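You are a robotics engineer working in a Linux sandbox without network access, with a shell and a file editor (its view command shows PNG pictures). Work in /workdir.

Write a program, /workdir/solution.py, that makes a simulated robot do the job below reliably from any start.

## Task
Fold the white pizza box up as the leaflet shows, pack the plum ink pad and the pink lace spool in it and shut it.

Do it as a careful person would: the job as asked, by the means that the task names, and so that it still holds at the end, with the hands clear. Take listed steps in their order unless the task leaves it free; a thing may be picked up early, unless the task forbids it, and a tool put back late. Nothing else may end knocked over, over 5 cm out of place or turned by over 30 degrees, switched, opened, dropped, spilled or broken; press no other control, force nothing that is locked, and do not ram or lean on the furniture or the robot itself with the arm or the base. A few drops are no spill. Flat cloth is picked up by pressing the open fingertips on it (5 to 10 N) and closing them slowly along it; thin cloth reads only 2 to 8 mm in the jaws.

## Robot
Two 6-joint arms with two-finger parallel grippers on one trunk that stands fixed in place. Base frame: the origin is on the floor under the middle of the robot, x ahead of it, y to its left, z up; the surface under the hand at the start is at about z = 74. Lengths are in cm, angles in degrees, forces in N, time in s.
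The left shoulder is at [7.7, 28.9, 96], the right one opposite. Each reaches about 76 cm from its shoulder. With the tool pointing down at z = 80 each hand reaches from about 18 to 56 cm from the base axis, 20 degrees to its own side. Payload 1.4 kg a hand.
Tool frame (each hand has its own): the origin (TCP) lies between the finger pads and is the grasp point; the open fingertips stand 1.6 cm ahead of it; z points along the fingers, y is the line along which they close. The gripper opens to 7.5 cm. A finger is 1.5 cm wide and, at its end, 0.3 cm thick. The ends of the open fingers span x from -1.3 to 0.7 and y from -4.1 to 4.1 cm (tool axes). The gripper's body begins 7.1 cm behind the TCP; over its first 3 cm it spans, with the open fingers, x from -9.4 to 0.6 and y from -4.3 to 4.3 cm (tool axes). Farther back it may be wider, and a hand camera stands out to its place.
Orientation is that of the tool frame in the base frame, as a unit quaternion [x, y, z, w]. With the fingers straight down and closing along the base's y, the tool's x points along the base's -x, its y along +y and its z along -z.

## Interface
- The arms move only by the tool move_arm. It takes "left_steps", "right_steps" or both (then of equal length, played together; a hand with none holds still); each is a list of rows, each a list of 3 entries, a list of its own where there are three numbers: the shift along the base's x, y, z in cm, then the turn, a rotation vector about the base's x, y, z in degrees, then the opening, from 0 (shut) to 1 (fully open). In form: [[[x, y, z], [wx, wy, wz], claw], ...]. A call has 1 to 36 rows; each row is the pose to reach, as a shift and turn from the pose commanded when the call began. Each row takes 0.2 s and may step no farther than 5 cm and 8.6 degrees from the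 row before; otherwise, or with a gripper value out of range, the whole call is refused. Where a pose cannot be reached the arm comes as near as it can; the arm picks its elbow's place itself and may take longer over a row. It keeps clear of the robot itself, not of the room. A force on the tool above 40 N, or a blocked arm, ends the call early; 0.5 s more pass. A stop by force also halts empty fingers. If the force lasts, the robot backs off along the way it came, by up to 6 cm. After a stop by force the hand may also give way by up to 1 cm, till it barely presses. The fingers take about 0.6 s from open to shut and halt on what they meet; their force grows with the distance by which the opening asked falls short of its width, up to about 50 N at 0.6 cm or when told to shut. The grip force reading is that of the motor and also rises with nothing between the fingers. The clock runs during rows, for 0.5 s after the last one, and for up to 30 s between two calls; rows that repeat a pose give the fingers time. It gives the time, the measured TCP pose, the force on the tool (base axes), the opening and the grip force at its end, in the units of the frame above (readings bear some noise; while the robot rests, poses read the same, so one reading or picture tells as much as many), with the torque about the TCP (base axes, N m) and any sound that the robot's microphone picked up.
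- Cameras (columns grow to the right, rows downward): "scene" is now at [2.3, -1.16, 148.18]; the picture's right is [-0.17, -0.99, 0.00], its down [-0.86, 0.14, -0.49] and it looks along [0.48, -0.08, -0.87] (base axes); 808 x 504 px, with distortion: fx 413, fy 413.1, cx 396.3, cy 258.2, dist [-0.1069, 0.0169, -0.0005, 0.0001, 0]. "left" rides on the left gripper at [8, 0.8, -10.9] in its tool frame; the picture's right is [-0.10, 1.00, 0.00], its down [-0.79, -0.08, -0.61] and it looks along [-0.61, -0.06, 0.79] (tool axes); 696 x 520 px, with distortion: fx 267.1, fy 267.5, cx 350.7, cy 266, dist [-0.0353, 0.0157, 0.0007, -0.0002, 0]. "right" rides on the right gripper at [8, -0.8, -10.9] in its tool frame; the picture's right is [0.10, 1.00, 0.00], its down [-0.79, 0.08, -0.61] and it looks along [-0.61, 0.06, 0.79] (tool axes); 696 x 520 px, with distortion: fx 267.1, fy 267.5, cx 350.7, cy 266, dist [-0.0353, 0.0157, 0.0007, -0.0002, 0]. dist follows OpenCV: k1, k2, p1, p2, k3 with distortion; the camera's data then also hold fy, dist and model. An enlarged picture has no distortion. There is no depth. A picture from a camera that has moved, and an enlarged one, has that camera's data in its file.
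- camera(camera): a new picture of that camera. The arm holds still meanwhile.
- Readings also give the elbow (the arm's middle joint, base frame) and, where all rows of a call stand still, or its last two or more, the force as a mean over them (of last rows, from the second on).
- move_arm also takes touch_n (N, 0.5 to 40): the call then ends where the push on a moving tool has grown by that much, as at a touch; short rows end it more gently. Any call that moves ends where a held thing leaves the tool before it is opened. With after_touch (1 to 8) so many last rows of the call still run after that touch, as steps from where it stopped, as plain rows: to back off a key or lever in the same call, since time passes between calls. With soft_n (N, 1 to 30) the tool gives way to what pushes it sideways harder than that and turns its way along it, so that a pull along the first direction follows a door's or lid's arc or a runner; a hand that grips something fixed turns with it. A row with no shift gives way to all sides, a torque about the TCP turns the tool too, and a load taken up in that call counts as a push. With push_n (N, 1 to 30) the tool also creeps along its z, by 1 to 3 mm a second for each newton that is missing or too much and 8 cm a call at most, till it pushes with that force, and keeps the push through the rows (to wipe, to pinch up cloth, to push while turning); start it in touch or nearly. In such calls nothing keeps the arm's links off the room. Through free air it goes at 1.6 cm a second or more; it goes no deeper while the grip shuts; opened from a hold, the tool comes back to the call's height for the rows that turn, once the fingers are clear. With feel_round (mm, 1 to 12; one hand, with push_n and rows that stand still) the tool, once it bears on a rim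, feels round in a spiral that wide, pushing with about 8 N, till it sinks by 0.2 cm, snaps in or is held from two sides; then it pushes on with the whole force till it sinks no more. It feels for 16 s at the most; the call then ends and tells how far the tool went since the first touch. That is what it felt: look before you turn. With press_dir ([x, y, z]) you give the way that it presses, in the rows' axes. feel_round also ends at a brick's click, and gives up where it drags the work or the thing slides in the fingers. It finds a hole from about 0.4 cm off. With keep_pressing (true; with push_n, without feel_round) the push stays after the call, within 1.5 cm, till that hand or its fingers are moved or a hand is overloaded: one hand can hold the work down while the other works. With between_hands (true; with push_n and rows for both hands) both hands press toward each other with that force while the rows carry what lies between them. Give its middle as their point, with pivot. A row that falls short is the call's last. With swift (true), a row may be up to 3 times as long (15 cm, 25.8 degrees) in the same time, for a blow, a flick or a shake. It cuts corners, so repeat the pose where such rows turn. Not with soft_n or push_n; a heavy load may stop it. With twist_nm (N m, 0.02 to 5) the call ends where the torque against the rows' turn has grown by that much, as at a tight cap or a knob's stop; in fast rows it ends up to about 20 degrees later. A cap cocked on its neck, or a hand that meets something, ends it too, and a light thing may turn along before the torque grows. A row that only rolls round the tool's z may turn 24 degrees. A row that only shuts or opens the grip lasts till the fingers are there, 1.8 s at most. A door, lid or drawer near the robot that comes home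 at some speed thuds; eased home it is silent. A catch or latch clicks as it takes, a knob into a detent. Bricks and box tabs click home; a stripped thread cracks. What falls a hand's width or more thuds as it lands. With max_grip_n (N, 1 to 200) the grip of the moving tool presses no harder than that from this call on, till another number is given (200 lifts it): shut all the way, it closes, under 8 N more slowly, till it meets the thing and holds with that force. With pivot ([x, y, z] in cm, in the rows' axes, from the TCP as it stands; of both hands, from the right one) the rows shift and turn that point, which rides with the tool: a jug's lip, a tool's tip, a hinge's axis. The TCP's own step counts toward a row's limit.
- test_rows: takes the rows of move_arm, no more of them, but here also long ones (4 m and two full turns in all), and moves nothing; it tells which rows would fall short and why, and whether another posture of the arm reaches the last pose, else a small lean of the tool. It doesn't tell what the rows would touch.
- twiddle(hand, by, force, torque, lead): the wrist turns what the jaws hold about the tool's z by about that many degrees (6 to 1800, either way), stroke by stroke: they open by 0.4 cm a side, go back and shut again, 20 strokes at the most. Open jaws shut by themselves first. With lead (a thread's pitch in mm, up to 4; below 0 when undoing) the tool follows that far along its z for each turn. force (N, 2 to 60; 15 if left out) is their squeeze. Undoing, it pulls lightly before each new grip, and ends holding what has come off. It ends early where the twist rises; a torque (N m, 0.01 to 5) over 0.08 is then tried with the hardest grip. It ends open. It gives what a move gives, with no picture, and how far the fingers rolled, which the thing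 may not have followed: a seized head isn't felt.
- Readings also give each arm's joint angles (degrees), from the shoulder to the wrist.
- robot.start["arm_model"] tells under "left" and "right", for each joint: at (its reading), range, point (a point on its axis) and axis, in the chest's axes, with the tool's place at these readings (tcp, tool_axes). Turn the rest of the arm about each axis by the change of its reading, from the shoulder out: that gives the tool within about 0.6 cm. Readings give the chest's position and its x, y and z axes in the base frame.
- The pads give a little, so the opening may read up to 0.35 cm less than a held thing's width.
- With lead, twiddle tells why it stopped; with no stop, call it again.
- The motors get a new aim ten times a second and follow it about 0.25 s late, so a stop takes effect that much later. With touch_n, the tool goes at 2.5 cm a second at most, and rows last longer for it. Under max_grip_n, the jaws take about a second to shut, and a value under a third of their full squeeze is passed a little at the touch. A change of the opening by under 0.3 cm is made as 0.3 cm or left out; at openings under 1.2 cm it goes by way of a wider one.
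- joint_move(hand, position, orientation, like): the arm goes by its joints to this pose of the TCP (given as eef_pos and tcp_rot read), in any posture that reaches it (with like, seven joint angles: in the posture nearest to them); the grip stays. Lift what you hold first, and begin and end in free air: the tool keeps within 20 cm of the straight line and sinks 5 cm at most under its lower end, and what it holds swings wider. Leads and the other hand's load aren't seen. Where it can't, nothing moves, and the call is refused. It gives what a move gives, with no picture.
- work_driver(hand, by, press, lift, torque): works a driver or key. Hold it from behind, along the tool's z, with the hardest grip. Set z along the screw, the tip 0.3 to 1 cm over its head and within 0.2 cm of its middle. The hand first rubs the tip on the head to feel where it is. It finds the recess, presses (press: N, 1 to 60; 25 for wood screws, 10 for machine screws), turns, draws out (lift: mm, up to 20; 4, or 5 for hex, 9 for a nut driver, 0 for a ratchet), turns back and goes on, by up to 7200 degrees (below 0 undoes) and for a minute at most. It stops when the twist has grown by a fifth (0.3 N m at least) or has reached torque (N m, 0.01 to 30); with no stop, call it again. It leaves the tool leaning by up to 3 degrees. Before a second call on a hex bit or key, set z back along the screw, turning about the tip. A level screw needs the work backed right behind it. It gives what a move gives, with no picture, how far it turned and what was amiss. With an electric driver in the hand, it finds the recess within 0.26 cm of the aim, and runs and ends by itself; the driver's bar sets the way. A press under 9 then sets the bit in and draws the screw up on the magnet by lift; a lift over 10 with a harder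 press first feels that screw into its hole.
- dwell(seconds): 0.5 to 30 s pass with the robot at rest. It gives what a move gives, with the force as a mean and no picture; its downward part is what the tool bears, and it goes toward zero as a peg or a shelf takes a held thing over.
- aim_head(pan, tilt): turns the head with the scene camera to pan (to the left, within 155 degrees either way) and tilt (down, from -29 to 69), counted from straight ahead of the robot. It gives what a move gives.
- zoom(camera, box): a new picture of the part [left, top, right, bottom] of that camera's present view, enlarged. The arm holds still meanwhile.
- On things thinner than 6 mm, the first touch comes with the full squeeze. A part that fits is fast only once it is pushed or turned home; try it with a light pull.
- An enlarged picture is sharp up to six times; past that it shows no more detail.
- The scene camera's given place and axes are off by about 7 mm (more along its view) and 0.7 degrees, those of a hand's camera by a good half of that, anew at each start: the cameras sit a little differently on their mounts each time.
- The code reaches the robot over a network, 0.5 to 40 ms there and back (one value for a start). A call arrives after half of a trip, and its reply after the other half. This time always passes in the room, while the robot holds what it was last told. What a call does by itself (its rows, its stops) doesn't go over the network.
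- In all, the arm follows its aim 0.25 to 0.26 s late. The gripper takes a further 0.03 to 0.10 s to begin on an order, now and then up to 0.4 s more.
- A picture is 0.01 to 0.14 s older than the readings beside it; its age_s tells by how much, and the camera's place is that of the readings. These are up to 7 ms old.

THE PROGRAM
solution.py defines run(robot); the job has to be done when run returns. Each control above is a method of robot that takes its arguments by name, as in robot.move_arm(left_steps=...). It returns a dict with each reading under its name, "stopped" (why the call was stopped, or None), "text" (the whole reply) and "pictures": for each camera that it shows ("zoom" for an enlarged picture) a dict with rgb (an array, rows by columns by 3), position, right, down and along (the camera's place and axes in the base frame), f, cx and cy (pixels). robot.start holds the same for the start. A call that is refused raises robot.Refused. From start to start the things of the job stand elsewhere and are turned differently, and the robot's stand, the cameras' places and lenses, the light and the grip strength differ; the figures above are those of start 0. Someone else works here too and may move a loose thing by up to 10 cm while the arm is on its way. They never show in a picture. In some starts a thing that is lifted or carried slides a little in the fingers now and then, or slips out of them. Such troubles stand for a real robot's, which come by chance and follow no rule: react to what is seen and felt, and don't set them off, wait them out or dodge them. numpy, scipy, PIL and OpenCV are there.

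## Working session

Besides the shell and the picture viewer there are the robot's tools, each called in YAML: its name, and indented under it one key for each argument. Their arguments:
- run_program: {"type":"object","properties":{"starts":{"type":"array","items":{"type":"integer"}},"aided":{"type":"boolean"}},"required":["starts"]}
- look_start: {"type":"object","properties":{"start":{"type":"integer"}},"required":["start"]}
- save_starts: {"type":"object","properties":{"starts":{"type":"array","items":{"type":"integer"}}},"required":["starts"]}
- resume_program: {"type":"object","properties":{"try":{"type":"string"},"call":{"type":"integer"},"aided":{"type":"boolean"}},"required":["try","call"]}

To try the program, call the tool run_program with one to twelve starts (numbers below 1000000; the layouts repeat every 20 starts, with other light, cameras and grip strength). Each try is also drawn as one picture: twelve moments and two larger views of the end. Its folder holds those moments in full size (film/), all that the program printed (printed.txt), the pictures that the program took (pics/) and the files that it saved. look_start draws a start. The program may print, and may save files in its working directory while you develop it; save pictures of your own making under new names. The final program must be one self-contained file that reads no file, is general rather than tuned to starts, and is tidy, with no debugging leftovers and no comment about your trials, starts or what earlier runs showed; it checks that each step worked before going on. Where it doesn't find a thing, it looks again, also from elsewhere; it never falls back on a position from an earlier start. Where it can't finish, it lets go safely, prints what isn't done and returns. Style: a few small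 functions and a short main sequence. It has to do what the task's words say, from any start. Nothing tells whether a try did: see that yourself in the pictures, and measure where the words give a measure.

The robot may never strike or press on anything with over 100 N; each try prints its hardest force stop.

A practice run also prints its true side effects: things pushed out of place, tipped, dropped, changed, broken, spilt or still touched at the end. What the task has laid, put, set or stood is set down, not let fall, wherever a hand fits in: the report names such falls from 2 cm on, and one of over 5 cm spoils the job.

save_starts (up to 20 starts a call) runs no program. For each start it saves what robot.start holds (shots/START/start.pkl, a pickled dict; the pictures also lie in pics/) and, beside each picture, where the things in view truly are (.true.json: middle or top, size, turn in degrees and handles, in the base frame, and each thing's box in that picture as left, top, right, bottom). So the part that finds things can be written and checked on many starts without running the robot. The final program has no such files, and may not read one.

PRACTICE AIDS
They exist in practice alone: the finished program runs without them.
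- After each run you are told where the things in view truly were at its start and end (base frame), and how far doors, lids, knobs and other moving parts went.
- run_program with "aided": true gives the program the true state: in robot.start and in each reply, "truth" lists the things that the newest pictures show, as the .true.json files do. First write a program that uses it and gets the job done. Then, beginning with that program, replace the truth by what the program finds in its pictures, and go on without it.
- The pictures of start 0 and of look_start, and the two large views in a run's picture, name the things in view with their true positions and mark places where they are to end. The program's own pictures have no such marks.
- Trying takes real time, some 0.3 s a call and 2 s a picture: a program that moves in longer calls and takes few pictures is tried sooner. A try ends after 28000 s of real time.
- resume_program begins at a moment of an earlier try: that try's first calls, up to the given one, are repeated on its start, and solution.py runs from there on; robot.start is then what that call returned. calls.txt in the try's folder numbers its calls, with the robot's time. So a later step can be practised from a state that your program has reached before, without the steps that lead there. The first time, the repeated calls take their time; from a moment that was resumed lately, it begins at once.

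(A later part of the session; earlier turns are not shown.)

```bash
cd /workdir && cat src/a_geometry.py src/b_seeing.py
```

```text
"""Folds a flat pizza box blank, packs an ink pad and a lace spool in it and shuts it.

Lengths are in cm, angles in degrees, forces in N. The box frame has its origin under the middle
of the box's floor, u away from the robot, v toward the front wall (the robot's left) and w up.
"""
import copy
import math
import re
from collections import namedtuple
from contextlib import suppress
from functools import partial

import cv2
import numpy as np
from scipy.ndimage import map_coordinates
from scipy.optimize import least_squares
from scipy.spatial.transform import Rotation

TABLE = 74.0
CARD = 0.28
X, Y, UP = np.eye(3)


class Unfinished(Exception):
    """A step of the job cannot be done."""


# ---------------------------------------------------------------- geometry

def cs(angle):
    return math.cos(math.radians(angle)), math.sin(math.radians(angle))


def unit(vector):
    return np.asarray(vector, float) / np.linalg.norm(vector)


def turn(vector):
    """Rotation matrix of a rotation vector in degrees."""
    return cv2.Rodrigues(np.radians(np.asarray(vector, float)))[0]


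def turn_of(R):
    skew = np.array([R[2, 1] - R[1, 2], R[0, 2] - R[2, 0], R[1, 0] - R[0, 1]]) / 2
    sine = math.hypot(*skew)
    return skew * math.degrees(math.atan2(sine, (np.trace(R) - 1) / 2)) / max(sine, 1e-12)


def box_at(x, y, yaw):
    """The box frame of a box that lies at this place on the table."""
    return np.array([x, y, TABLE]), turn(yaw * UP)


def place_of(box):
    return np.array([box[0][0], box[0][1], math.degrees(math.atan2(box[1][1, 0], box[1][0, 0]))])


def cut_pattern():
    """The blank's panels: name -> (parent, point on the crease, crease axis, outline lying flat)."""
    def mirrored(half):
        return half + [(-u, v) for u, v in half[::-1]]

    panels = {
        "floor": (None, (0, 0), X, mirrored([(8.65, -7.9), (8.65, 7.9)])),
        "front": ("floor", (0, 7.9), X, mirrored([(8.75, 7.9), (8.75, 12.72)])),
        "top": ("front", (0, 12.72), X, mirrored([(8.38, 12.72), (8.35, 13.4)])),
        "inner": ("top", (0, 13.4), X, mirrored([(8.35, 13.4), (8.08, 17.95), (6.5, 17.95), (6.3, 18.25),
                                                 (3.2, 18.25), (3.0, 17.95)])),
        "back": ("floor", (0, -7.9), -X, mirrored([(8.65, -12.7), (8.65, -7.9)])),
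        "lid": ("back", (0, -12.7), -X, mirrored([(8.22, -27.47), (8.22, -12.7)])),
        "flap": ("lid", (0, -27.5), -X, mirrored([(6.55, -31.38), (7.7, -27.5)])),
    }
    wall = [(8.65, -7.58), (13.45, -7.58), (13.45, 7.58), (8.65, 7.58)]
    front_ear = [(8.95, 7.58), (13.25, 7.58), (13.25, 11.6), (12.3, 13.53), (8.95, 13.53)]
    back_ear = [(8.95, -13.03), (12.27, -13.03), (13.25, -11.1), (13.25, -7.58), (8.95, -7.58)]
    wing = [(8.22, -26.62), (12.15, -25.2), (12.15, -17.6), (11.0, -15.4), (9.8, -14.0), (8.9, -13.4), (8.22, -13.3)]
    for s, side in SIDE.items():
        for name, parent, point, axis, outline in (
                (side, "floor", (s * 8.65, 0), -s * Y, wall),
                (side + " front ear", side, (0, 7.58), X, front_ear),
                (side + " back ear", side, (0, -7.58), -X, back_ear),
                (side + " wing", "lid", (s * 8.2, 0), -s * Y, wing)):
            panels[name] = (parent, point, axis, [(s * u, v) for u, v in outline][::s])
    return panels


SIDE = {1: "far", -1: "near"}
PANELS = cut_pattern()


def folded(angles):
    """Rotation and shift that take each flat panel to its place in the box frame."""
    placed = {None: (np.eye(3), CARD / 2 * UP)}
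    for name, (parent, point, axis, _) in PANELS.items():
        R, p = turn(axis * angles.get(name, 0.0)), np.array([*point, 0.0])
        placed[name] = (placed[parent][0] @ R, placed[parent][0] @ (p - R @ p) + placed[parent][1])
    del placed[None]
    return placed


def corners(box, angles):
    points = [np.array(PANELS[name][3]) @ R[:, :2].T + t for name, (R, t) in folded(angles).items()]
    return np.vstack(points) @ box[1].T + box[0]


# ---------------------------------------------------------------- the arms

HANDS = ("left", "right")
SIGN = {"left": 1, "right": -1}
OTHER = {"left": "right", "right": "left"}
DOWN = np.diag([-1.0, 1.0, -1.0])
LIMITS = np.array([[-148, 173], [-88, 118], [22, 169], [-88, 88], [2, 178], [-118, 118]], float)
WRIST_TO_TCP = np.array([4.4, 0.0, 16.63])
TIP = np.array([0.62, 0.0, 1.52])                    # a fingertip's corner on the camera's side
HEEL = np.array([-1.0, 0.0, 1.52])                   # its other corner
PALM = np.array([-9.4, 0.0, -6.0])                   # the edge of the plate that the fingers stand on
SERVO = np.array([330, 345, 360, 14, 12, 10])        # N m / rad; this give shows in the readings
FLEX = np.array([1600, 2100, 1100, 105, 115, 100])   # N m / rad; this give does not
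OPEN = 7.5

# Spheres (frame, x, y, z, radius); the frames are the tool's, the wrist's and the forearm's.
ARM_SPHERES = np.array([
    [0, -0.6, 1.3, 2.7, 1.1], [0, -4.7, -2.8, -3.3, 0.7], [0, -8.0, 5.5, -6.4, 0.8], [0, -7.8, -3.2, -8.3, 1.6],
    [0, -3.0, 3.5, -6.5, 0.8], [0, -1.3, -3.0, -6.2, 0.2], [0, 9.0, 0.9, -11.5, 0.9], [0, -3.6, -1.8, -13.6, 1.8],
    [1, 7.7, 3.4, -1.7, 0.6], [1, 0.2, 0.2, 0.0, 4.3], [1, 5.0, 0.2, 0.6, 4.4], [2, 0.6, 2.4, 0.4, 3.6],
    [2, 0.1, -1.2, -1.1, 4.5], [2, -4.9, 0.4, -1.8, 4.2], [2, -13.5, 0.2, -1.2, 3.9]])
HAND_SPHERES = np.array([
    [0, -0.6, 0.4, -0.4, 2.1], [0, 0.2, -1.3, -3.5, 1.2], [0, -7.3, -0.2, -5.6, 3.0], [0, -7.8, -2.7, -8.1, 2.3],
    [0, -0.7, 3.3, -7.0, 1.8], [0, 0.1, -3.0, -6.7, 1.3], [0, 8.7, 0.8, -12.0, 2.0], [0, -4.4, -0.2, -11.5, 3.3],
    [0, -5.1, 0.1, -14.9, 3.6], [1, 0.1, -0.3, 0.6, 4.0], [2, 0.0, 0.0, 0.0, 4.0]])
FINGER_SPHERES = np.array([[0, 0, 0, 1.0, 0.5], [0, -1.2, 0.3, -1.5, 1.3], [0, -1, 0.9, -4.5, 1.6], [0, -7, 0.9, -4.5, 1.6]])
TRUNK_CORNER = np.array([15.8, 85.6])                # x and z of the trunk's front top edge

Links = namedtuple("Links", "p R frames points axes")


def links(hand, q):
    """Forward kinematics."""
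    s = SIGN[hand]
    foot, base = np.array([6, 30 * s, 96.0]), turn(-s * q[0] * UP)
    fore, pitch = base @ turn((q[1] + q[2] - 90) * Y), base @ turn((q[1] + q[2] + q[3] - 180) * Y)
    shoulder = foot + 2 * base[:, 0]
    elbow = shoulder + base @ turn(q[1] * Y) @ [0, 0, 26.4]
    knuckle = elbow + fore @ [24.5, 0, 6.0]
    wrist = knuckle - 7.4 * pitch[:, 2]
    yawed = pitch @ turn(s * (q[4] - 90) * X)
    R = yawed @ turn(s * q[5] * UP) @ DOWN
    p = wrist + R @ WRIST_TO_TCP
    return Links(p, R, ((p, R), (wrist, pitch), (knuckle, fore)), (foot, shoulder, elbow, knuckle, wrist, wrist),
                 (-s * UP, base[:, 1], base[:, 1], base[:, 1], s * pitch[:, 0], s * yawed[:, 2]))


def joints(hand, p, R):
    """Inverse kinematics; beyond its reach the arm is stretched out."""
    s = SIGN[hand]
    w = p - R @ WRIST_TO_TCP - [6, 30 * s, 96]
    heading = math.degrees(math.atan2(w[1], w[0]))
    M = turn(-heading * UP) @ R @ DOWN
    pitch = math.atan2(M[0, 2], M[2, 2])
    r, z = math.hypot(w[0], w[1]) - 2 + 7.4 * math.sin(pitch), w[2] + 7.4 * math.cos(pitch)
    upper, lower = 26.4, math.hypot(24.5, 6)
    d = min(max(math.hypot(r, z), 2.0), upper + lower - 1e-6)
    shoulder = math.atan2(r, z) - math.acos((upper**2 + d**2 - lower**2) / (2 * upper * d))
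    elbow = math.pi - math.acos((upper**2 + lower**2 - d**2) / (2 * upper * lower)) + math.atan2(6, 24.5)
    return np.degrees([-s * math.radians(heading), shoulder, elbow, pitch + math.pi - shoulder - elbow,
                       math.pi / 2 - s * math.asin(np.clip(M[1, 2], -1, 1)), s * math.atan2(M[1, 0], M[1, 1])])


def torques(hand, q, tip, force):
    """Joint torques that press the tool's point tip on something with this force."""
    arm = links(hand, q)
    return np.cross(arm.axes, arm.p + arm.R @ tip - np.array(arm.points)) @ force / 100


def spheres(table, frames):
    return np.array([frames[int(row[0])][0] + frames[int(row[0])][1] @ row[1:4] for row in table]), table[:, 4]


def gap_between(a, b):
    return (np.linalg.norm(a[0][:, None] - b[0], axis=2) - a[1][:, None] - b[1]).min()


def attitude(azimuth, lean=0.0, tilt=0.0):
    """Tool pointing down with its camera toward azimuth, leaning that way and tilted sideways."""
    return turn(azimuth * UP) @ turn(tilt * X) @ turn(lean * Y) @ np.diag([1.0, -1.0, -1.0])


def facing(azimuth, lean, tilt, toward):
    """Attitude with the gripper's body tilted toward a direction, and the finger on that side."""
    finger = int(np.sign(attitude(azimuth)[:, 1] @ toward))
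    return attitude(azimuth, lean, finger * tilt), finger


class ArmModel:
    """Where the tool and its camera truly are, for a pose as the motors read it.

    The parameters are the foot's shift (3) and lean (2), the joints' offsets (6) and sag (4)
    and the camera's shift (3) and turn (3) on its mount.
    """
    MEAN = np.r_[np.zeros(4), -1.2, np.zeros(6), 0.25, 0.55, 0.9, -0.5, np.zeros(6)]
    SPREAD = np.r_[2, 2, 2, 0.7, 0.9, 2, 2, 2, 4, 3, 3, 0.15, 0.2, 0.2, 0.3, 0.35, 0.35, 0.35, 0.4, 0.4, 0.4]

    def __init__(self, hand):
        self.hand, self.x = hand, self.MEAN.copy()

    def tool(self, q, x=None):
        x = self.x if x is None else x
        wrist = -cs(q[1] + q[2] + q[3] - 180)[1]
        elbow = 0.7 * cs(q[1] + q[2] - 104)[0] + 0.3 * wrist
        sag = x[11:15] * [cs(q[1])[1] + elbow, elbow, wrist, cs(q[4] - 90)[1]]
        arm = links(self.hand, q + x[5:11] + np.r_[0, sag, 0])
        foot, lean = np.array([6, 30 * SIGN[self.hand], 92.0]), turn([x[3], x[4], 0])
        return foot + x[:3] + lean @ (arm.p - foot), lean @ arm.R

    def order(self, way):
        """The pose to command so that the tool truly gets to this way point and presses as asked."""
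        p, R = way.p, way.R
        for _ in range(3):
            got_p, got_R = self.tool(joints(self.hand, p, R))
            p, R = p + way.p - got_p, way.R @ got_R.T @ R
        q = joints(self.hand, p, R)
        give = np.degrees(torques(self.hand, q, way.tip, way.force) * (1 / SERVO + 1 / FLEX)) if way.force.any() else 0
        return links(self.hand, q + give)[:2]

    def mounted(self, cam, read, tool, x):
        p, R = read[1].T @ (cam.p - read[0]) + x[15:18], turn(x[18:]) @ read[1].T @ cam.R
        return cam.at(tool[0] + tool[1] @ p, tool[1] @ R)

    def camera(self, cam, read):
        return self.mounted(cam, read, self.tool(joints(self.hand, *read)), self.x)

    def learn(self, fingertips, views):
        """Fits the model to sights of the hand's own fingertips and of the flat blank."""
        def residuals(z):
            x = self.MEAN + z * self.SPREAD
            out = [z]
            for cam, read, points, pixels in fingertips:
                out.append((self.mounted(cam, read, (np.zeros(3), np.eye(3)), x).pixels(points) - pixels).ravel() / 0.5)
            for cam, read, q, seen, centre, weight in views:
                now = self.mounted(cam, read, self.tool(q, x), x)
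                R = now.R @ seen.R.T
                out.append(weight @ np.r_[now.p - centre - R @ (seen.p - centre), turn_of(R)])
            return np.concatenate(out)

        result = least_squares(residuals, (self.x - self.MEAN) / self.SPREAD, loss="soft_l1", f_scale=2.5, max_nfev=8)
        self.x = self.MEAN + result.x * self.SPREAD
        return result.fun[len(self.x):]


# ---------------------------------------------------------------- seeing

class Camera:
    """A picture, with the place and the lens that it was taken through."""

    def __init__(self, picture):
        self.image = cv2.GaussianBlur(picture["rgb"].astype(np.float32), (0, 0), 0.8) + 1
        self.p = np.array(picture["position"], float)
        left, _, right = np.linalg.svd(np.column_stack([picture[axis] for axis in ("right", "down", "along")]))
        self.R = left @ right
        self.f = np.array([picture["f"], picture.get("fy", picture["f"])], float)
        self.c = np.array([picture["cx"], picture["cy"]], float)
        self.dist = np.array(picture.get("dist", np.zeros(5)), float)

    def at(self, p, R):
        other = copy.copy(self)
        other.p, other.R = p, R
        return other

    def nudged(self, x, centre):
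        R = turn(x[3:])
        return self.at(centre + R @ (self.p - centre) + x[:3], R @ self.R)

    def pixels(self, points):
        d = (np.asarray(points) - self.p) @ self.R
        xy = d[..., :2] / np.maximum(d[..., 2:], 0.1)
        r2 = np.minimum((xy**2).sum(-1, keepdims=True), 4.0)
        k1, k2, p1, p2 = self.dist[:4]
        skew = 2 * xy[..., :1] * xy[..., 1:] * [p1, p2] + (r2 + 2 * xy**2) * [p2, p1]
        return self.c + self.f * (xy * (1 + k1 * r2 + k2 * r2**2) + skew)

    def on_level(self, pixels, z):
        K = np.array([[self.f[0], 0, self.c[0]], [0, self.f[1], self.c[1]], [0, 0, 1]])
        xy = cv2.undistortPoints(np.array(pixels, float).reshape(-1, 1, 2), K, self.dist).reshape(-1, 2)
        rays = np.column_stack([xy, np.ones(len(xy))]) @ self.R.T
        return self.p + rays * ((z - self.p[2]) / rays[:, 2:])

    def whiteness(self):
        return 2 * self.image[..., 2] / (self.image[..., 0] + self.image[..., 1])

    def dark(self, share):
        brightness = self.image.max(2)
        return (brightness < share * np.percentile(brightness[::4, ::4], 90)).astype(np.uint8)

    def from_above(self, image):
        """The image laid on the table, in the cells of GRID."""
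        return cv2.remap(image, self.pixels(GRID).astype(np.float32), None, cv2.INTER_LINEAR)


CELL = 0.5
GRID = np.dstack([*np.meshgrid(np.arange(10, 90, CELL), np.arange(-65, 65, CELL), indexing="ij"), np.full((160, 260), TABLE)])


def sample(image, pixels):
    return map_coordinates(image, [pixels[..., 1], pixels[..., 0]], order=1, cval=np.nan)


def fill(canvas, polygons, value):
    for polygon in np.clip(polygons, -2000, 4000):
        cv2.fillPoly(canvas, [np.round(16 * polygon).astype(np.int32)], value, shift=4)
    return canvas


def climb(score, x, directions, steps):
    """Pattern search for the greatest score."""
    best = score(x)
    for step in steps:
        for _ in range(10):
            before = best
            for direction in directions:
                for trial in (x + step * direction, x - step * direction):
                    value = score(trial)
                    if value > best:
                        x, best = trial, value
                        break
            if best == before:
                break
    return x, best


def cut_edges(length, clear):
    """The blank's cut edges in short pieces: panel number, both ends and outward normal of each."""
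    outlines = [np.array(panel[3], np.float32) for panel in PANELS.values()]
    pieces = []
    for number, outline in enumerate(outlines):
        for a, b in zip(outline, np.roll(outline, -1, 0)):
            normal = unit([(b - a)[1], (a - b)[0]])
            stops = np.linspace(a, b, int(np.linalg.norm(b - a) / length) + 1)
            for start, end in zip(stops, stops[1:]):
                beyond = [tuple(map(float, (start + end) / 2 + d * normal)) for d in clear]
                if all(cv2.pointPolygonTest(other, point, False) < 0 for other in outlines for point in beyond):
                    pieces.append((number, [[*start, 0], [*end, 0]], [*normal, 0]))
    return [np.array(column) for column in zip(*pieces)]


CUT_PANEL, CUT_ENDS, CUT_NORMAL = cut_edges(0.9, (0.1, 0.35))
_, RIM_ENDS, RIM_NORMAL = cut_edges(0.5, (0.15, 0.5, 0.9))
FACES = np.array([[(u, v, 0) for u, v in (panel[3] + panel[3][-1:] * 12)[:12]] for panel in PANELS.values()])
SLOTS = np.array([[(s * u, v, CARD) for u, v in ((3, 7), (6.5, 7), (6.5, 7.5), (3, 7.5))] for s in SIDE])


def rim_of(box, angles):
    """Points along the card's cut edges."""
    R, t = (np.array(column)[CUT_PANEL] for column in zip(*folded(angles).values()))
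    return ((CUT_ENDS[:, :1] @ R.transpose(0, 2, 1))[:, 0] + t) @ box[1].T + box[0]


def drawn(cam, box, angles, canvas):
    """Marks on the canvas where the camera would see level faces of the card (1), steep ones (2) and cut edges (4)."""
    cam = cam.at(box[1].T @ (cam.p - box[0]), box[1].T @ cam.R)
    R, t = (np.array(column) for column in zip(*folded(angles).values()))
    half = CARD / 2 * R[:, None, :, 2]
    faces = FACES @ R.transpose(0, 2, 1) + t[:, None]
    steep = R[:, 2, 2] * np.sign(((cam.p - t) * R[:, :, 2]).sum(1)) < 0.4
    for mark, panels in ((2, steep), (1, ~steep)):
        fill(canvas, cam.pixels(np.vstack([(faces + half)[panels], (faces - half)[panels]])), mark)
    ends = CUT_ENDS @ R[CUT_PANEL].transpose(0, 2, 1) + t[CUT_PANEL, None]
    middle, eye = (ends.mean(1) - t[:, None]) @ R, (cam.p - t[:, None]) @ R
    share = middle[..., 2:] / (middle[..., 2:] - eye[..., 2:] + 1e-9)
    hit = (middle + share * (eye - middle))[..., :2]
    covered = (hit > FACES.min(1)[:, None, :2]) & (hit < FACES.max(1)[:, None, :2]) & (share > 0.003) & (share < 1)
    facing_eye = ((eye[CUT_PANEL, 0] - CUT_ENDS[:, 0]) * CUT_NORMAL).sum(1) > 0
    strips = np.hstack([ends + half[CUT_PANEL], (ends - half[CUT_PANEL])[:, ::-1]])
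    shown = cam.pixels(np.vstack([strips[facing_eye & ~covered.all(2).any(0)], SLOTS]))
    return cv2.fillPoly(canvas, list(np.round(16 * np.clip(shown, -2000, 4000)).astype(np.int32)), 4, shift=4)


def hidden_by_robot(cam, arms):
    mask = cv2.dilate(cv2.morphologyEx(cam.dark(0.4), cv2.MORPH_OPEN, np.ones((7, 7))), np.ones((7, 7)))
    for arm in arms:
        for point in np.vstack([np.linspace(a, b, 12) for a, b in zip(arm.points[1:4], arm.points[2:5])]):
            depth = (point - cam.p) @ cam.R[:, 2]
            if depth > 10:
                cv2.circle(mask, tuple(map(int, cam.pixels(point))), int(7.5 * cam.f[0] / depth), 1, -1)
    return mask > 0


def card_evidence(cam, hidden):
    """1 where the picture shows white card, -1 where it shows wood or a cut edge, 0 where unknown."""
    whiteness = cam.whiteness()
    near_grey = whiteness[~hidden & (whiteness > 0.7) & (whiteness < 1.15)][::7]
    level = np.percentile(near_grey, (20, 97)).mean()
    for _ in range(4):
        wood, card = np.median(near_grey[near_grey < level]), np.percentile(near_grey[near_grey >= level], 60)
        level = wood + 0.45 * (card - wood)
    return np.where(hidden, 0, np.clip((whiteness - level) / (0.25 * (card - wood)), -1, 1)).astype(np.float32)


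def edge_evidence(cam):
    """Near 1 on thin brown lines, such as the card's cut edges."""
    lines = cv2.morphologyEx(cam.image[..., 0] / (cam.image[..., 2] + 8), cv2.MORPH_TOPHAT, np.ones((9, 9)))
    return cv2.GaussianBlur(np.clip((lines - 0.05) / 0.2, 0, 1), (0, 0), 1.2)


def flat_template(yaw, size=150):
    faces = (FACES @ turn(yaw * UP).T)[..., 1::-1]
    return fill(np.zeros((size, size), np.uint8), faces / CELL + size // 2, 1)


def find_blank(evidence):
    """The place of the flat blank in a view from above, and how well its shape fits there (up to 1)."""
    padded, found = cv2.copyMakeBorder(evidence, 75, 75, 75, 75, cv2.BORDER_CONSTANT, value=0), []
    for yaw in range(-60, 61, 3):
        inside = flat_template(yaw)
        around = cv2.dilate(inside, np.ones((9, 9))) - inside
        template = (inside / inside.sum() - around / around.sum()).astype(np.float32) / 2
        _, best, _, (column, row) = cv2.minMaxLoc(cv2.matchTemplate(padded, template, cv2.TM_CCORR)[:-1, :-1])
        found.append((best, *GRID[row, column, :2], yaw))
    return np.array(max(found)[1:]), max(found)[0]


def fit_box(cam, faces, backdrop, place, angles, free):
    """Shifts the box and bends its free creases till its drawing agrees best with the picture."""
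    def drawing(x, canvas):
        return drawn(cam, box_at(*x[:3]), {**angles, **dict(zip(free, x[3:]))}, canvas)

    def score(x):
        marks = drawing(x, backdrop.copy())
        agreement = sum(cv2.mean(image, marks & mark)[0] * cv2.countNonZero(marks & mark) for mark, image in gains.items())
        return agreement - 3 * np.minimum(abs(x - guess)[3:], 40).sum()

    x = guess = np.r_[place, [angles[name] for name in free]]
    gains = {1: faces, 2: np.maximum(faces, -0.15)}   # steep faces take on the table's colour
    edges = edge_evidence(cam) * (faces != 0)
    axes, lowest = np.eye(len(x)), np.array([-75 if "ear" in name else -8 for name in free])
    shifts = [axes[0], axes[1], 4 * axes[2], 4 * axes[2] - 0.45 * axes[0]]
    bends = list(axes[3:]) + [axes[3 + i] - axes[3 + j] for i, a in enumerate(free) for j, b in enumerate(free) if PANELS[b][0] == a]
    x, _ = climb(score, x, shifts, (2, 0.7, 0.25))
    for weight in (0, 4, 9):
        gains[4] = weight * edges
        for bend in bends:
            trials = x + np.outer(np.arange(-150, 151, 3), bend)
            x = max([x, *(trial for trial in trials if (lowest < trial[3:]).all() and trial[3:].max() < 125)], key=score)
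        x, _ = climb(score, x, shifts + [10 * bend for bend in bends], (0.3, 0.12, 0.05))
    covered = faces[drawing(x, np.zeros_like(backdrop)) == 1]
    return x[:3], dict(zip(free, x[3:])), covered.sum() / (abs(covered).sum() + 1)


def fit_flat(cam, centre, box, reaches, cm, deg):
    """Moves the camera about centre till the flat blank's rim lies on the picture's edges.

    Returns the camera, how firmly the picture holds it, and the number of rim points that fit.
    """
    points, normals = (RIM_ENDS.mean(1) + CARD * UP) @ box[1].T + box[0], RIM_NORMAL @ box[1].T
    dark = cv2.dilate(cam.dark(0.3), np.ones((5, 5))).astype(np.float32)
    x, prior = np.zeros(6), np.repeat([1 / cm, 1 / deg], 3) ** 2
    for reach in reaches:
        now = cam.nudged(x, centre)
        at = now.pixels(points)
        out = (now.pixels(points + 0.05 * np.cross(UP, normals)) - at)[:, ::-1] * [1, -1]
        out *= np.sign(((now.pixels(points + 0.05 * normals) - at) * out).sum(1))[:, None]
        out /= np.linalg.norm(out, axis=1, keepdims=True) + 1e-9
        line = at[:, None] + out[:, None] * np.arange(-reach, reach + 0.1, 0.25)[:, None]
        image, gap = (250 * cam.whiteness(), 2) if reach > 4 else (cam.image[..., 2], 1)
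        step = np.nan_to_num(sample(image, line - gap * out[:, None]) - sample(image, line + gap * out[:, None]))
        step[sample(dark, line) > 0] = 0
        ok = (step.max(1) > 10) & ((points - now.p) @ now.R[:, 2] > 0.45 * np.linalg.norm(points - now.p, axis=1))
        found = line[np.arange(len(points)), step.argmax(1)][ok]

        def miss(y):
            return ((cam.nudged(y, centre).pixels(points[ok]) - found) * out[ok]).sum(1)

        scale = max(0.5, reach / 4)
        for _ in range(4):
            r = miss(x)
            J = np.column_stack([(miss(x + 1e-3 * axis) - r) / 1e-3 for axis in np.eye(6)])
            weight = 1 / (1 + (r / scale) ** 2) / (4 * scale) ** 2
            firmness = J.T @ (J * weight[:, None])
            x = x - np.linalg.solve(firmness + np.diag(prior), J.T @ (weight * r) + prior * x)
    return cam.nudged(x, centre), firmness, int((abs(miss(x)) < 1).sum())


def finger_corners(cam, read, width):
    """The two fingertips' corners in the tool frame and in the hand camera's picture."""
    points, pixels = TIP + np.outer([-1, 1], (width / 2 + 0.12) * Y), []
    for x, y in (cam.pixels(read[0] + points @ read[1].T) - 20).astype(int):
        grey = cv2.resize(cam.image[y:y + 48, x:x + 40].mean(2), None, fx=6, fy=6, interpolation=cv2.INTER_CUBIC)
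        _, labels = cv2.connectedComponents((grey < (np.percentile(grey, 3) + np.median(grey[:40])) / 2).astype(np.uint8))
        rows, columns = np.nonzero(labels == np.bincount(labels[-1], minlength=2)[1:].argmax() + 1)
        if not len(rows):
            return None
        pixels.append([x + (columns[rows < rows.min() + 15].mean() + 0.5) / 6 - 0.5, y + rows.min() / 6 - 0.5])
    return points, np.array(pixels)


Item = namedtuple("Item", "name hand rim height width keep_off colour")
PAD = Item("plum ink pad", "left", np.array([(u * 2.4, v * 3.4, 0) for u in (-1, 1) for v in (-1, 1)]), 1.7, 5.0, 30.5,
           lambda r, g, b: (b > 1.35 * g) & (r > 1.15 * g) & (b > 0.95 * r))
SPOOL = Item("pink lace spool", "right", np.array([(*cs(a), 0) for a in range(0, 360, 20)]) * 2.7, 1.8, 5.4, 28.0,
             lambda r, g, b: (r > 1.3 * g) & (b > 0.86 * g) & (r > 1.12 * b))


def find_item(cam, item, near=None, level=TABLE):
    """The place (x, y, yaw) of an item that lies flat, from the patch of its colour; None if unseen."""
    def outline(x):
        rim = item.rim @ turn(x[2] * UP).T + [x[0], x[1], level]
        return cv2.convexHull(cam.pixels(np.vstack([rim, rim + item.height * UP])).astype(np.float32))

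    def overlap(x):
        mine = outline(x)
        both = cv2.intersectConvexConvex(mine, patch)[0]
        return both / (cv2.contourArea(mine) + cv2.contourArea(patch) - both + 1e-6)

    mask = (item.colour(*cam.image.transpose(2, 0, 1)) & (cam.image.max(2) > 30)).astype(np.uint8)
    mask = cv2.morphologyEx(cv2.morphologyEx(mask, cv2.MORPH_OPEN, np.ones((2, 2))), cv2.MORPH_CLOSE, np.ones((5, 5)))
    found = [(0.0, None)]
    for contour in cv2.findContours(mask, cv2.RETR_EXTERNAL, cv2.CHAIN_APPROX_SIMPLE)[0]:
        patch = cv2.convexHull(contour).astype(np.float32)
        x, y, _ = cam.on_level(patch.mean(0), level + item.height / 2)[0]
        if cv2.contourArea(patch) > 150 and (near is None or math.dist((x, y), near[:2]) < 14):
            start = max((np.array([x, y, yaw]) for yaw in range(-90, 90, 15)), key=overlap)
            found.append(climb(overlap, start, np.diag([1, 1, 15]), (0.5, 0.2, 0.08, 0.03))[::-1])
    fit, place = max(found, key=lambda pair: pair[0])
    return place if fit > 0.72 else None
```

```bash
cd /workdir && cat src/c_cell.py src/d_survey.py
```

```text
# ---------------------------------------------------------------- the robot and what it knows

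Way = namedtuple("Way", "p R opening tip force")
WORLD = box_at(0, 0, 0)
ROOMY_PLACES = np.array([[40.0, 6.0, 0.0], [40.0, 14.0, -16.0]])


class Stopped(Exception):
    """A move did not end as planned; the step has to be begun anew."""


def way_in(frame, point, R, opening=0.0, finger=0, force=(0, 0, 0), part=TIP):
    """A way point: a finger's tip (0: the middle between both) at this point, pressing with this force."""
    tip, R = part + finger * opening / 2 * Y, frame[1] @ R
    return Way(frame[0] + frame[1] @ point - R @ tip, R, opening, tip, frame[1] @ force)


def in_step(ways):
    """Pairs up the hands' way points; a hand that has run out of them stays at its last."""
    count = max(map(len, ways.values()))
    return [{hand: own[min(i, len(own) - 1)] for hand, own in ways.items()} for i in range(count)]


def parked(hand):
    return way_in(WORLD, (30, 42 * SIGN[hand], 22), attitude(140 * SIGN[hand]), OPEN)


class Cell:
    def __init__(self, robot):
        self.robot, self.reply = robot, robot.start
        self.model = {hand: ArmModel(hand) for hand in HANDS}
        self.aim = {hand: self.read(hand) for hand in HANDS}
        self.opening, self.unsure = dict.fromkeys(HANDS, OPEN), set(HANDS)
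        self.box, self.angles = box_at(*ROOMY_PLACES[0]), dict.fromkeys(PANELS, 0.0)
        self.eye, self.obstacles, self.distances, self.table_edge = None, np.zeros(GRID.shape[:2], np.uint8), None, 0.0
        self.bare, self.items, self.pinching, self.clicks = None, {}, False, 0

    def call(self, control, **arguments):
        try:
            self.reply = {**self.reply, **getattr(self.robot, control)(**arguments)}
        except self.robot.Refused as why:
            raise Stopped(why) from why
        self.clicks += self.reply["text"].count("click")
        return self.reply

    def wait(self, seconds):
        self.call("dwell", seconds=seconds)

    def read(self, hand):
        return np.array(self.reply[hand + "_eef_pos"], float), Rotation.from_quat(self.reply[hand + "_tcp_rot"]).as_matrix()

    def width(self, hand):
        return self.reply[hand + "_width"]

    def feel(self, hand, tip):
        """Where this point of the tool truly is and the force that it exerts, from the joints' give."""
        q = joints(hand, *self.read(hand))
        give = joints(hand, *self.aim[hand]) - q
        p, R = self.model[hand].tool(q - give * SERVO / FLEX)
        weight = np.array([1, 1, 1, 7, 7, 7])
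        return p + R @ tip, np.linalg.lstsq(torques(hand, q, tip, np.eye(3)) * weight[:, None], weight * SERVO * np.radians(give), rcond=None)[0]

    def way(self, *arguments, **options):
        return way_in(self.box, *arguments, **options)

    def swing(self, hand, way):
        """Way points that take the hand to this one by an even turn of its joints."""
        model = self.model[hand]
        start, end = joints(hand, *self.aim[hand]), joints(hand, *model.order(way))
        stops = np.linspace(start, end, int(abs(end - start).max() / 7) + 2)[1:-1]
        return [Way(*model.tool(q), way.opening, TIP, np.zeros(3)) for q in stops] + [way]

    def move(self, ways, cm=3.0, deg=7.5, **options):
        """Takes each hand through its way points, at most cm and deg a row."""
        goals = [{hand: (*self.model[hand].order(way), way.opening) for hand, way in stage.items()} for stage in in_step(ways)]
        for _ in range(12):
            rows = self.rows_through(goals, cm, deg)
            goals = self.play(rows[:36], options) + rows[36:]
            if not goals:
                return
        raise Stopped("the move does not come to an end")

    def rows_through(self, goals, cm, deg):
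        rows, last = [], dict(self.aim)
        for goal in goals:
            legs = {hand: (p - last[hand][0], turn_of(R @ last[hand][1].T)) for hand, (p, R, _) in goal.items()}
            count = max(1, *(math.ceil(max(np.linalg.norm(shift) / cm, np.linalg.norm(spin) / deg) - 1e-3) for shift, spin in legs.values()))
            rows += [{hand: (last[hand][0] + shift * i / count, turn(spin * i / count) @ last[hand][1], goal[hand][2])
                      for hand, (shift, spin) in legs.items()} for i in range(1, count + 1)]
            last.update(goal)
        return rows

    def play(self, rows, options):
        """One call of move_arm. Returns the rows that are left if it ended because card slid out of the jaws."""
        steps = {hand + "_steps": [[(row[hand][0] - self.aim[hand][0]).tolist(), turn_of(row[hand][1] @ self.aim[hand][1].T).tolist(),
                                    min(row[hand][2] / OPEN, 1.0)] for row in rows] for hand in rows[0]}
        reply = self.call("move_arm", **steps, **options)
        for hand, (p, R, opening) in rows[-1].items():
            self.aim[hand], self.opening[hand] = (p, R), opening
        meant = {hand: (*self.aim[hand], self.opening[hand]) for hand in HANDS}
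        short = [hand for hand in HANDS if hand + " hand out of reach" in reply["text"]]
        for hand in HANDS if reply["stopped"] else short:
            self.aim[hand] = self.read(hand)
            self.unsure.add(hand)
        if reply["stopped"] and "left the tool" in reply["stopped"]:
            row = re.search(r"row (\d+)", reply["stopped"])
            return [{**meant, **rest} for rest in rows[min(int(row[1]) if row else 36, len(rows)) - 1:]]
        if reply["stopped"] or short:
            raise Stopped(reply["stopped"] or "out of reach")
        return []

    def go(self, hand, ways, **options):
        self.move({hand: ways}, **options)

    def park(self, *hands):
        """Takes the hands aside. After a stop only a move by the joints makes the commanded pose known again."""
        self.move({hand: self.swing(hand, parked(hand)) for hand in hands}, cm=4.5, deg=8.4)
        for hand in sorted(self.unsure & set(hands)):
            p, R = self.aim[hand]
            with suppress(Stopped):
                self.call("joint_move", hand=hand, position=p.tolist(), orientation=Rotation.from_matrix(R).as_quat().tolist())
                self.unsure.remove(hand)

    def touch(self, hand, way):
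        """Lowers the fingertip on to the surface at this way point and corrects the arm's height by it."""
        in_air = np.clip(self.feel(hand, way.tip)[1][2], -4, 0)
        for depth in np.arange(0, 1.7, 0.2):
            self.go(hand, [way._replace(p=way.p - depth * UP)] * 2, cm=0.4)
            tip, force = self.feel(hand, way.tip)
            if force[2] < in_air - 6:
                self.model[hand].x[2] -= tip[2] - (way.p + way.R @ way.tip)[2]
                return
        raise Stopped("nothing under the fingertip")

    def picture(self, around, half=120):
        """An enlarged picture of these points from the head."""
        pixels = self.eye.pixels(around)
        size = np.array(self.eye.image.shape[1::-1])
        half = min(max(half, *((np.ptp(pixels, axis=0) / 2 + 18) * [1, 1.6])), 300) * np.array([1, 1 / 1.6])
        middle = np.clip((pixels.min(0) + pixels.max(0)) / 2, half, size - half)
        reply = self.call("zoom", camera="scene", box=[int(edge) for edge in (*(middle - half), *(middle + half))])
        return Camera(reply["pictures"]["zoom"]).at(self.eye.p, self.eye.R)

    def evidence(self, cam):
        return card_evidence(cam, hidden_by_robot(cam, [links(hand, joints(hand, *self.read(hand))) for hand in HANDS]))

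    def look(self, *free, **expected):
        """Measures the box's place and the named creases anew; returns how far the box has moved."""
        self.angles.update(expected)
        before = corners(self.box, self.angles)
        for _ in range(3):
            cam, place = self.picture(corners(self.box, self.angles)), place_of(self.box)
            rows, columns = np.array([(20, 90), (20, 170), (80, 90), (80, 170)]).T
            lift = cv2.getPerspectiveTransform(np.float32([columns, rows]).T.copy(), np.float32(cam.pixels(GRID[rows, columns])))
            backdrop = cv2.warpPerspective(self.obstacles, lift, cam.image.shape[1::-1])
            found, angles, fit = fit_box(cam, self.evidence(cam), backdrop, place, self.angles, [*free, *expected])
            self.box, self.angles = box_at(*found), {**self.angles, **angles}
            if fit > 0.85 and math.dist(found[:2], place[:2]) < 2:
                return np.linalg.norm(corners(self.box, self.angles)[:4] - before[:4], axis=1).max()
        raise Stopped("the box does not look as it should")

    def make_sure(self):
        """Ends the step if the box is no longer where the hands are heading."""
        if self.look() > 1.5:
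            raise Stopped("the box has been moved")

    def clearance(self, points, berth=0.0):
        """How far each point is from the leaflet, which leans back, and from the items with this berth round them."""
        height = points[:, 2] - TABLE
        cells = (points[:, :2] - 0.45 * height[:, None] * [1, 0] - GRID[0, 0, :2]) / CELL
        gaps = [0.9 * map_coordinates(self.distances, cells.T, order=1, mode="nearest")]
        for item, place in self.items.values():
            beside = abs((points - [*place[:2], TABLE]) @ turn(place[2] * UP))[:, :2] - item.rim.max(0)[:2]
            gaps.append(np.maximum(beside.max(1) - berth, height - item.height - 3 * berth))
        return np.min(gaps, axis=0)


class Rehearsal(Cell):
    """Takes down the poses of a step without moving, to judge where the box should lie for it."""

    def __init__(self, cell, act, berth=0.0):
        self.__dict__.update(cell.__dict__, angles=dict(cell.angles), stages=[{}], shapes=[], berth=berth)
        self.look()
        act(self)

    def call(self, control, **arguments):
        return self.reply

    def swing(self, hand, way):
        return [way]

    def move(self, ways, **options):
        stages = in_step(ways)
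        for stage in stages:
            known = self.stages[-1]
            change = max(np.linalg.norm(way.p - known[hand].p) / 3 + np.linalg.norm(way.R - known[hand].R) / 0.5
                         + np.linalg.norm(way.force - known[hand].force) / 8 if hand in known else 9 for hand, way in stage.items())
            if change > (0.3 if stage is stages[-1] else 1):
                self.stages.append({**known, **stage})

    def park(self, *hands):
        self.stages.append({hand: way for hand, way in self.stages[-1].items() if hand not in hands})

    def touch(self, hand, way):
        self.go(hand, [way])

    def look(self, *free, **expected):
        self.angles.update(expected)
        self.shapes.append(rim_of(WORLD, self.angles) - WORLD[0])
        return 0.0

    def margins(self, place):
        """The room (about in cm) that the step has with the box at this place, by what limits it."""
        box = box_at(*place)
        R = box[1] @ self.box[1].T
        shape = np.vstack(self.shapes) @ box[1].T + box[0]
        found = {"table": [place[0] - 5.5 - self.table_edge + 1], "things": [self.clearance(shape, self.berth).min()],
                 "joints": [], "trunk": [], "arms": [9]}
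        solids = {}
        for stage in self.stages:
            for hand, way in stage.items():
                if id(way) not in solids:
                    there = way._replace(p=box[0] + R @ (way.p - self.box[0]), R=R @ way.R, force=R @ way.force)
                    solids[id(way)] = self.judge(hand, there, found)
            if len(stage) == 2:
                left, right = (solids[id(way)] for way in stage.values())
                found["arms"] += [gap_between(left[0], right[0]), gap_between(left[1], right[1]) - 0.5]
        return {limit: min(values) for limit, values in found.items()}

    def judge(self, hand, way, found):
        q = joints(hand, *self.model[hand].order(way))
        told, true = links(hand, q).frames, links(hand, joints(hand, way.p, way.R)).frames
        fingers = np.vstack([(FINGER_SPHERES + [0, 0, way.opening / 2, 0, 0]) * [1, 1, side, 1, 1] for side in (1, -1)])
        if way.force[2] < -7.5:
            found["table"].append(way.p[0] - self.table_edge + 1)
        found["joints"].append((np.minimum(q - LIMITS[:, 0], LIMITS[:, 1] - q) / [3, 3, 7, 3, 3, 3]).min())
        for frames in (told, true):
            centres, radii = spheres(HAND_SPHERES, frames)
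            beyond = centres[:, ::2] - TRUNK_CORNER
            found["trunk"].append((np.hypot(*np.maximum(beyond, 0).T) + np.minimum(beyond.max(1), 0) - radii).min() - 0.5)
        centres, radii = spheres(np.vstack([HAND_SPHERES[2:], fingers]), true)
        found["things"].append((self.clearance(centres) - radii).min())
        return spheres(ARM_SPHERES, told), spheres(np.vstack([ARM_SPHERES, fingers]), true)

    def best_place(self):
        """Where the box lies now if there is room enough, else the nearest place with more of it."""
        here = place_of(self.box)

        def merit(place):
            room = np.array(list(self.margins(place).values()))
            return -np.log(np.exp(-2 * room).sum() + math.exp(-4)) / 2 - 0.02 * np.linalg.norm((place - here) * [1, 1, 0.3]) - (place[2] / 50) ** 4

        staying = merit(here)
        if staying > 1.2:
            return here
        place, best = climb(merit, max(here, *ROOMY_PLACES, key=merit), np.diag([1, 1.5, 3.5]), (3, 1.5, 0.7))
        return place if best > staying + 0.25 else here


# ---------------------------------------------------------------- getting to know the room and the arms

# Poses of the left hand for looking at the blank: x and y from its middle, height, azimuth, lean, tilt.
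VIEWS = ((-6, 8, 13, 170, -5, 0), (-6, 12, 10, 150, 0, 15), (-8, 8, 8, 120, 35, -10), (0, 12, 8, 82, 35, 10), (-2, 8, 11, 82, 0, -45),
         (-10, -8, 9, 82, 35, -20), (2, -10, 8, 82, 30, -10), (-2, -12, 10, 105, 35, 30), (0, 14, 11, 150, 20, 50), (2, 16, 11, 180, 5, 50),
         (0, 10, 8, 210, 35, 10), (0, 8, 8, 225, 20, -10), (-2, 0, 11, 225, -5, 45), (-8, -10, 8, 220, 5, 0))


def survey(cell):
    """Finds the blank and takes it as the measure of where the head's camera truly is."""
    cell.park(*HANDS)
    for pan, tilt in ((5, 63), (0, 68), (18, 56), (-18, 56)):
        cell.call("aim_head", pan=pan, tilt=tilt)
        cell.eye = Camera(cell.call("camera", camera="scene")["pictures"]["scene"])
        place, fit = find_blank(cell.eye.from_above(cell.evidence(cell.eye)))
        if fit > 0.55:
            break
    else:
        return False
    cell.box = box_at(*place)
    map_table(cell)
    cell.look()
    cam, _, _ = fit_flat(cell.picture(corners(cell.box, {})), cell.box[0], cell.box, (8, 4, 2, 2), 0.8, 0.8)
    cell.eye = cell.eye.at(cam.p, cam.R)
    cell.table_edge = corners(cell.box, {})[:, 0].min()
    map_table(cell)
    return True


def map_table(cell):
    """Maps the white things that stand beyond the blank, and where the table is bare."""
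    white = cell.eye.from_above(cell.evidence(cell.eye))
    red, green, _ = cell.eye.from_above(cell.eye.image).transpose(2, 0, 1) + 1
    outline = (FACES @ cell.box[1].T + cell.box[0] - GRID[0, 0])[..., 1::-1] / CELL
    blank = cv2.dilate(fill(np.zeros(white.shape, np.uint8), outline, 1), np.ones((5, 5))) > 0
    redness = red / green
    beyond = (GRID[..., 0] > cell.box[0][0] + 8) & ~blank & (white > 0) & (redness < np.median(redness[blank]) + 0.07)
    cell.obstacles = cv2.morphologyEx(cv2.morphologyEx(beyond.astype(np.uint8), cv2.MORPH_CLOSE, np.ones((3, 3))), cv2.MORPH_OPEN, np.ones((17, 17)))
    cell.distances = CELL * (cv2.distanceTransform(1 - cell.obstacles, cv2.DIST_L2, 5) - cv2.distanceTransform(cell.obstacles, cv2.DIST_L2, 5))
    wood = (white < 0) & (redness < np.median(redness[white < 0]) + 0.08)
    cell.bare = CELL * cv2.distanceTransform(cv2.medianBlur((wood | blank).astype(np.uint8), 3), cv2.DIST_L2, 5)


def sight_of_blank(cell, hand, cam, read, reaches):
    """What a picture from the hand tells of its camera's true place; None if the blank's rim is not found."""
    model, q = cell.model[hand], joints(hand, *read)
    centre = model.tool(q)[0]
    seen, firmness, hits = fit_flat(model.camera(cam, read), centre, cell.box, reaches, reaches[0] / 12, reaches[0] / 6)
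    spread = np.linalg.inv(firmness + 1e-3 * np.eye(6)) + np.diag(np.repeat([0.08, 0.12], 3) ** 2)
    return (cam, read, q, seen, centre, np.linalg.cholesky(np.linalg.inv(spread)).T) if hits > 40 else None


def calibrate(cell, hand):
    """Learns how far the arm's readings are off by looking at the flat blank from several sides."""
    model, s = cell.model[hand], SIGN[hand]
    middle = np.array([np.clip(cell.box[0][0], 37, 44), cell.box[0][1] / 2 - 3 + 3 * (s > 0), 0])
    pictures, fingertips, sights = [], [], []
    for x, y, w, azimuth, lean, tilt in VIEWS:
        way = way_in(WORLD, middle + (x, s * y, w), attitude(s * azimuth, lean, s * tilt), OPEN)
        with suppress(Stopped):
            cell.go(hand, cell.swing(hand, way) + [way] * 2, cm=4.5, deg=8.4)
        cam, read = Camera(cell.call("camera", camera=hand)["pictures"][hand]), cell.read(hand)
        pictures.append((cam, read))
        tips = finger_corners(cam, read, cell.width(hand))
        fingertips += [(cam, read, *tips)] if tips else []
        sights += filter(None, [sight_of_blank(cell, hand, cam, read, (50, 30, 16, 8, 4, 2)[min(2 * len(sights), 2):])])
        model.learn(fingertips, sights)
    cell.park(hand)
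    sights = list(filter(None, (sight_of_blank(cell, hand, cam, read, (8, 4, 2)) for cam, read in pictures)))
    misfit = model.learn(fingertips, sights)
    return cell.look() < 0.3 and len(sights) > len(VIEWS) // 2 and np.median(abs(misfit)) < 1.5
```

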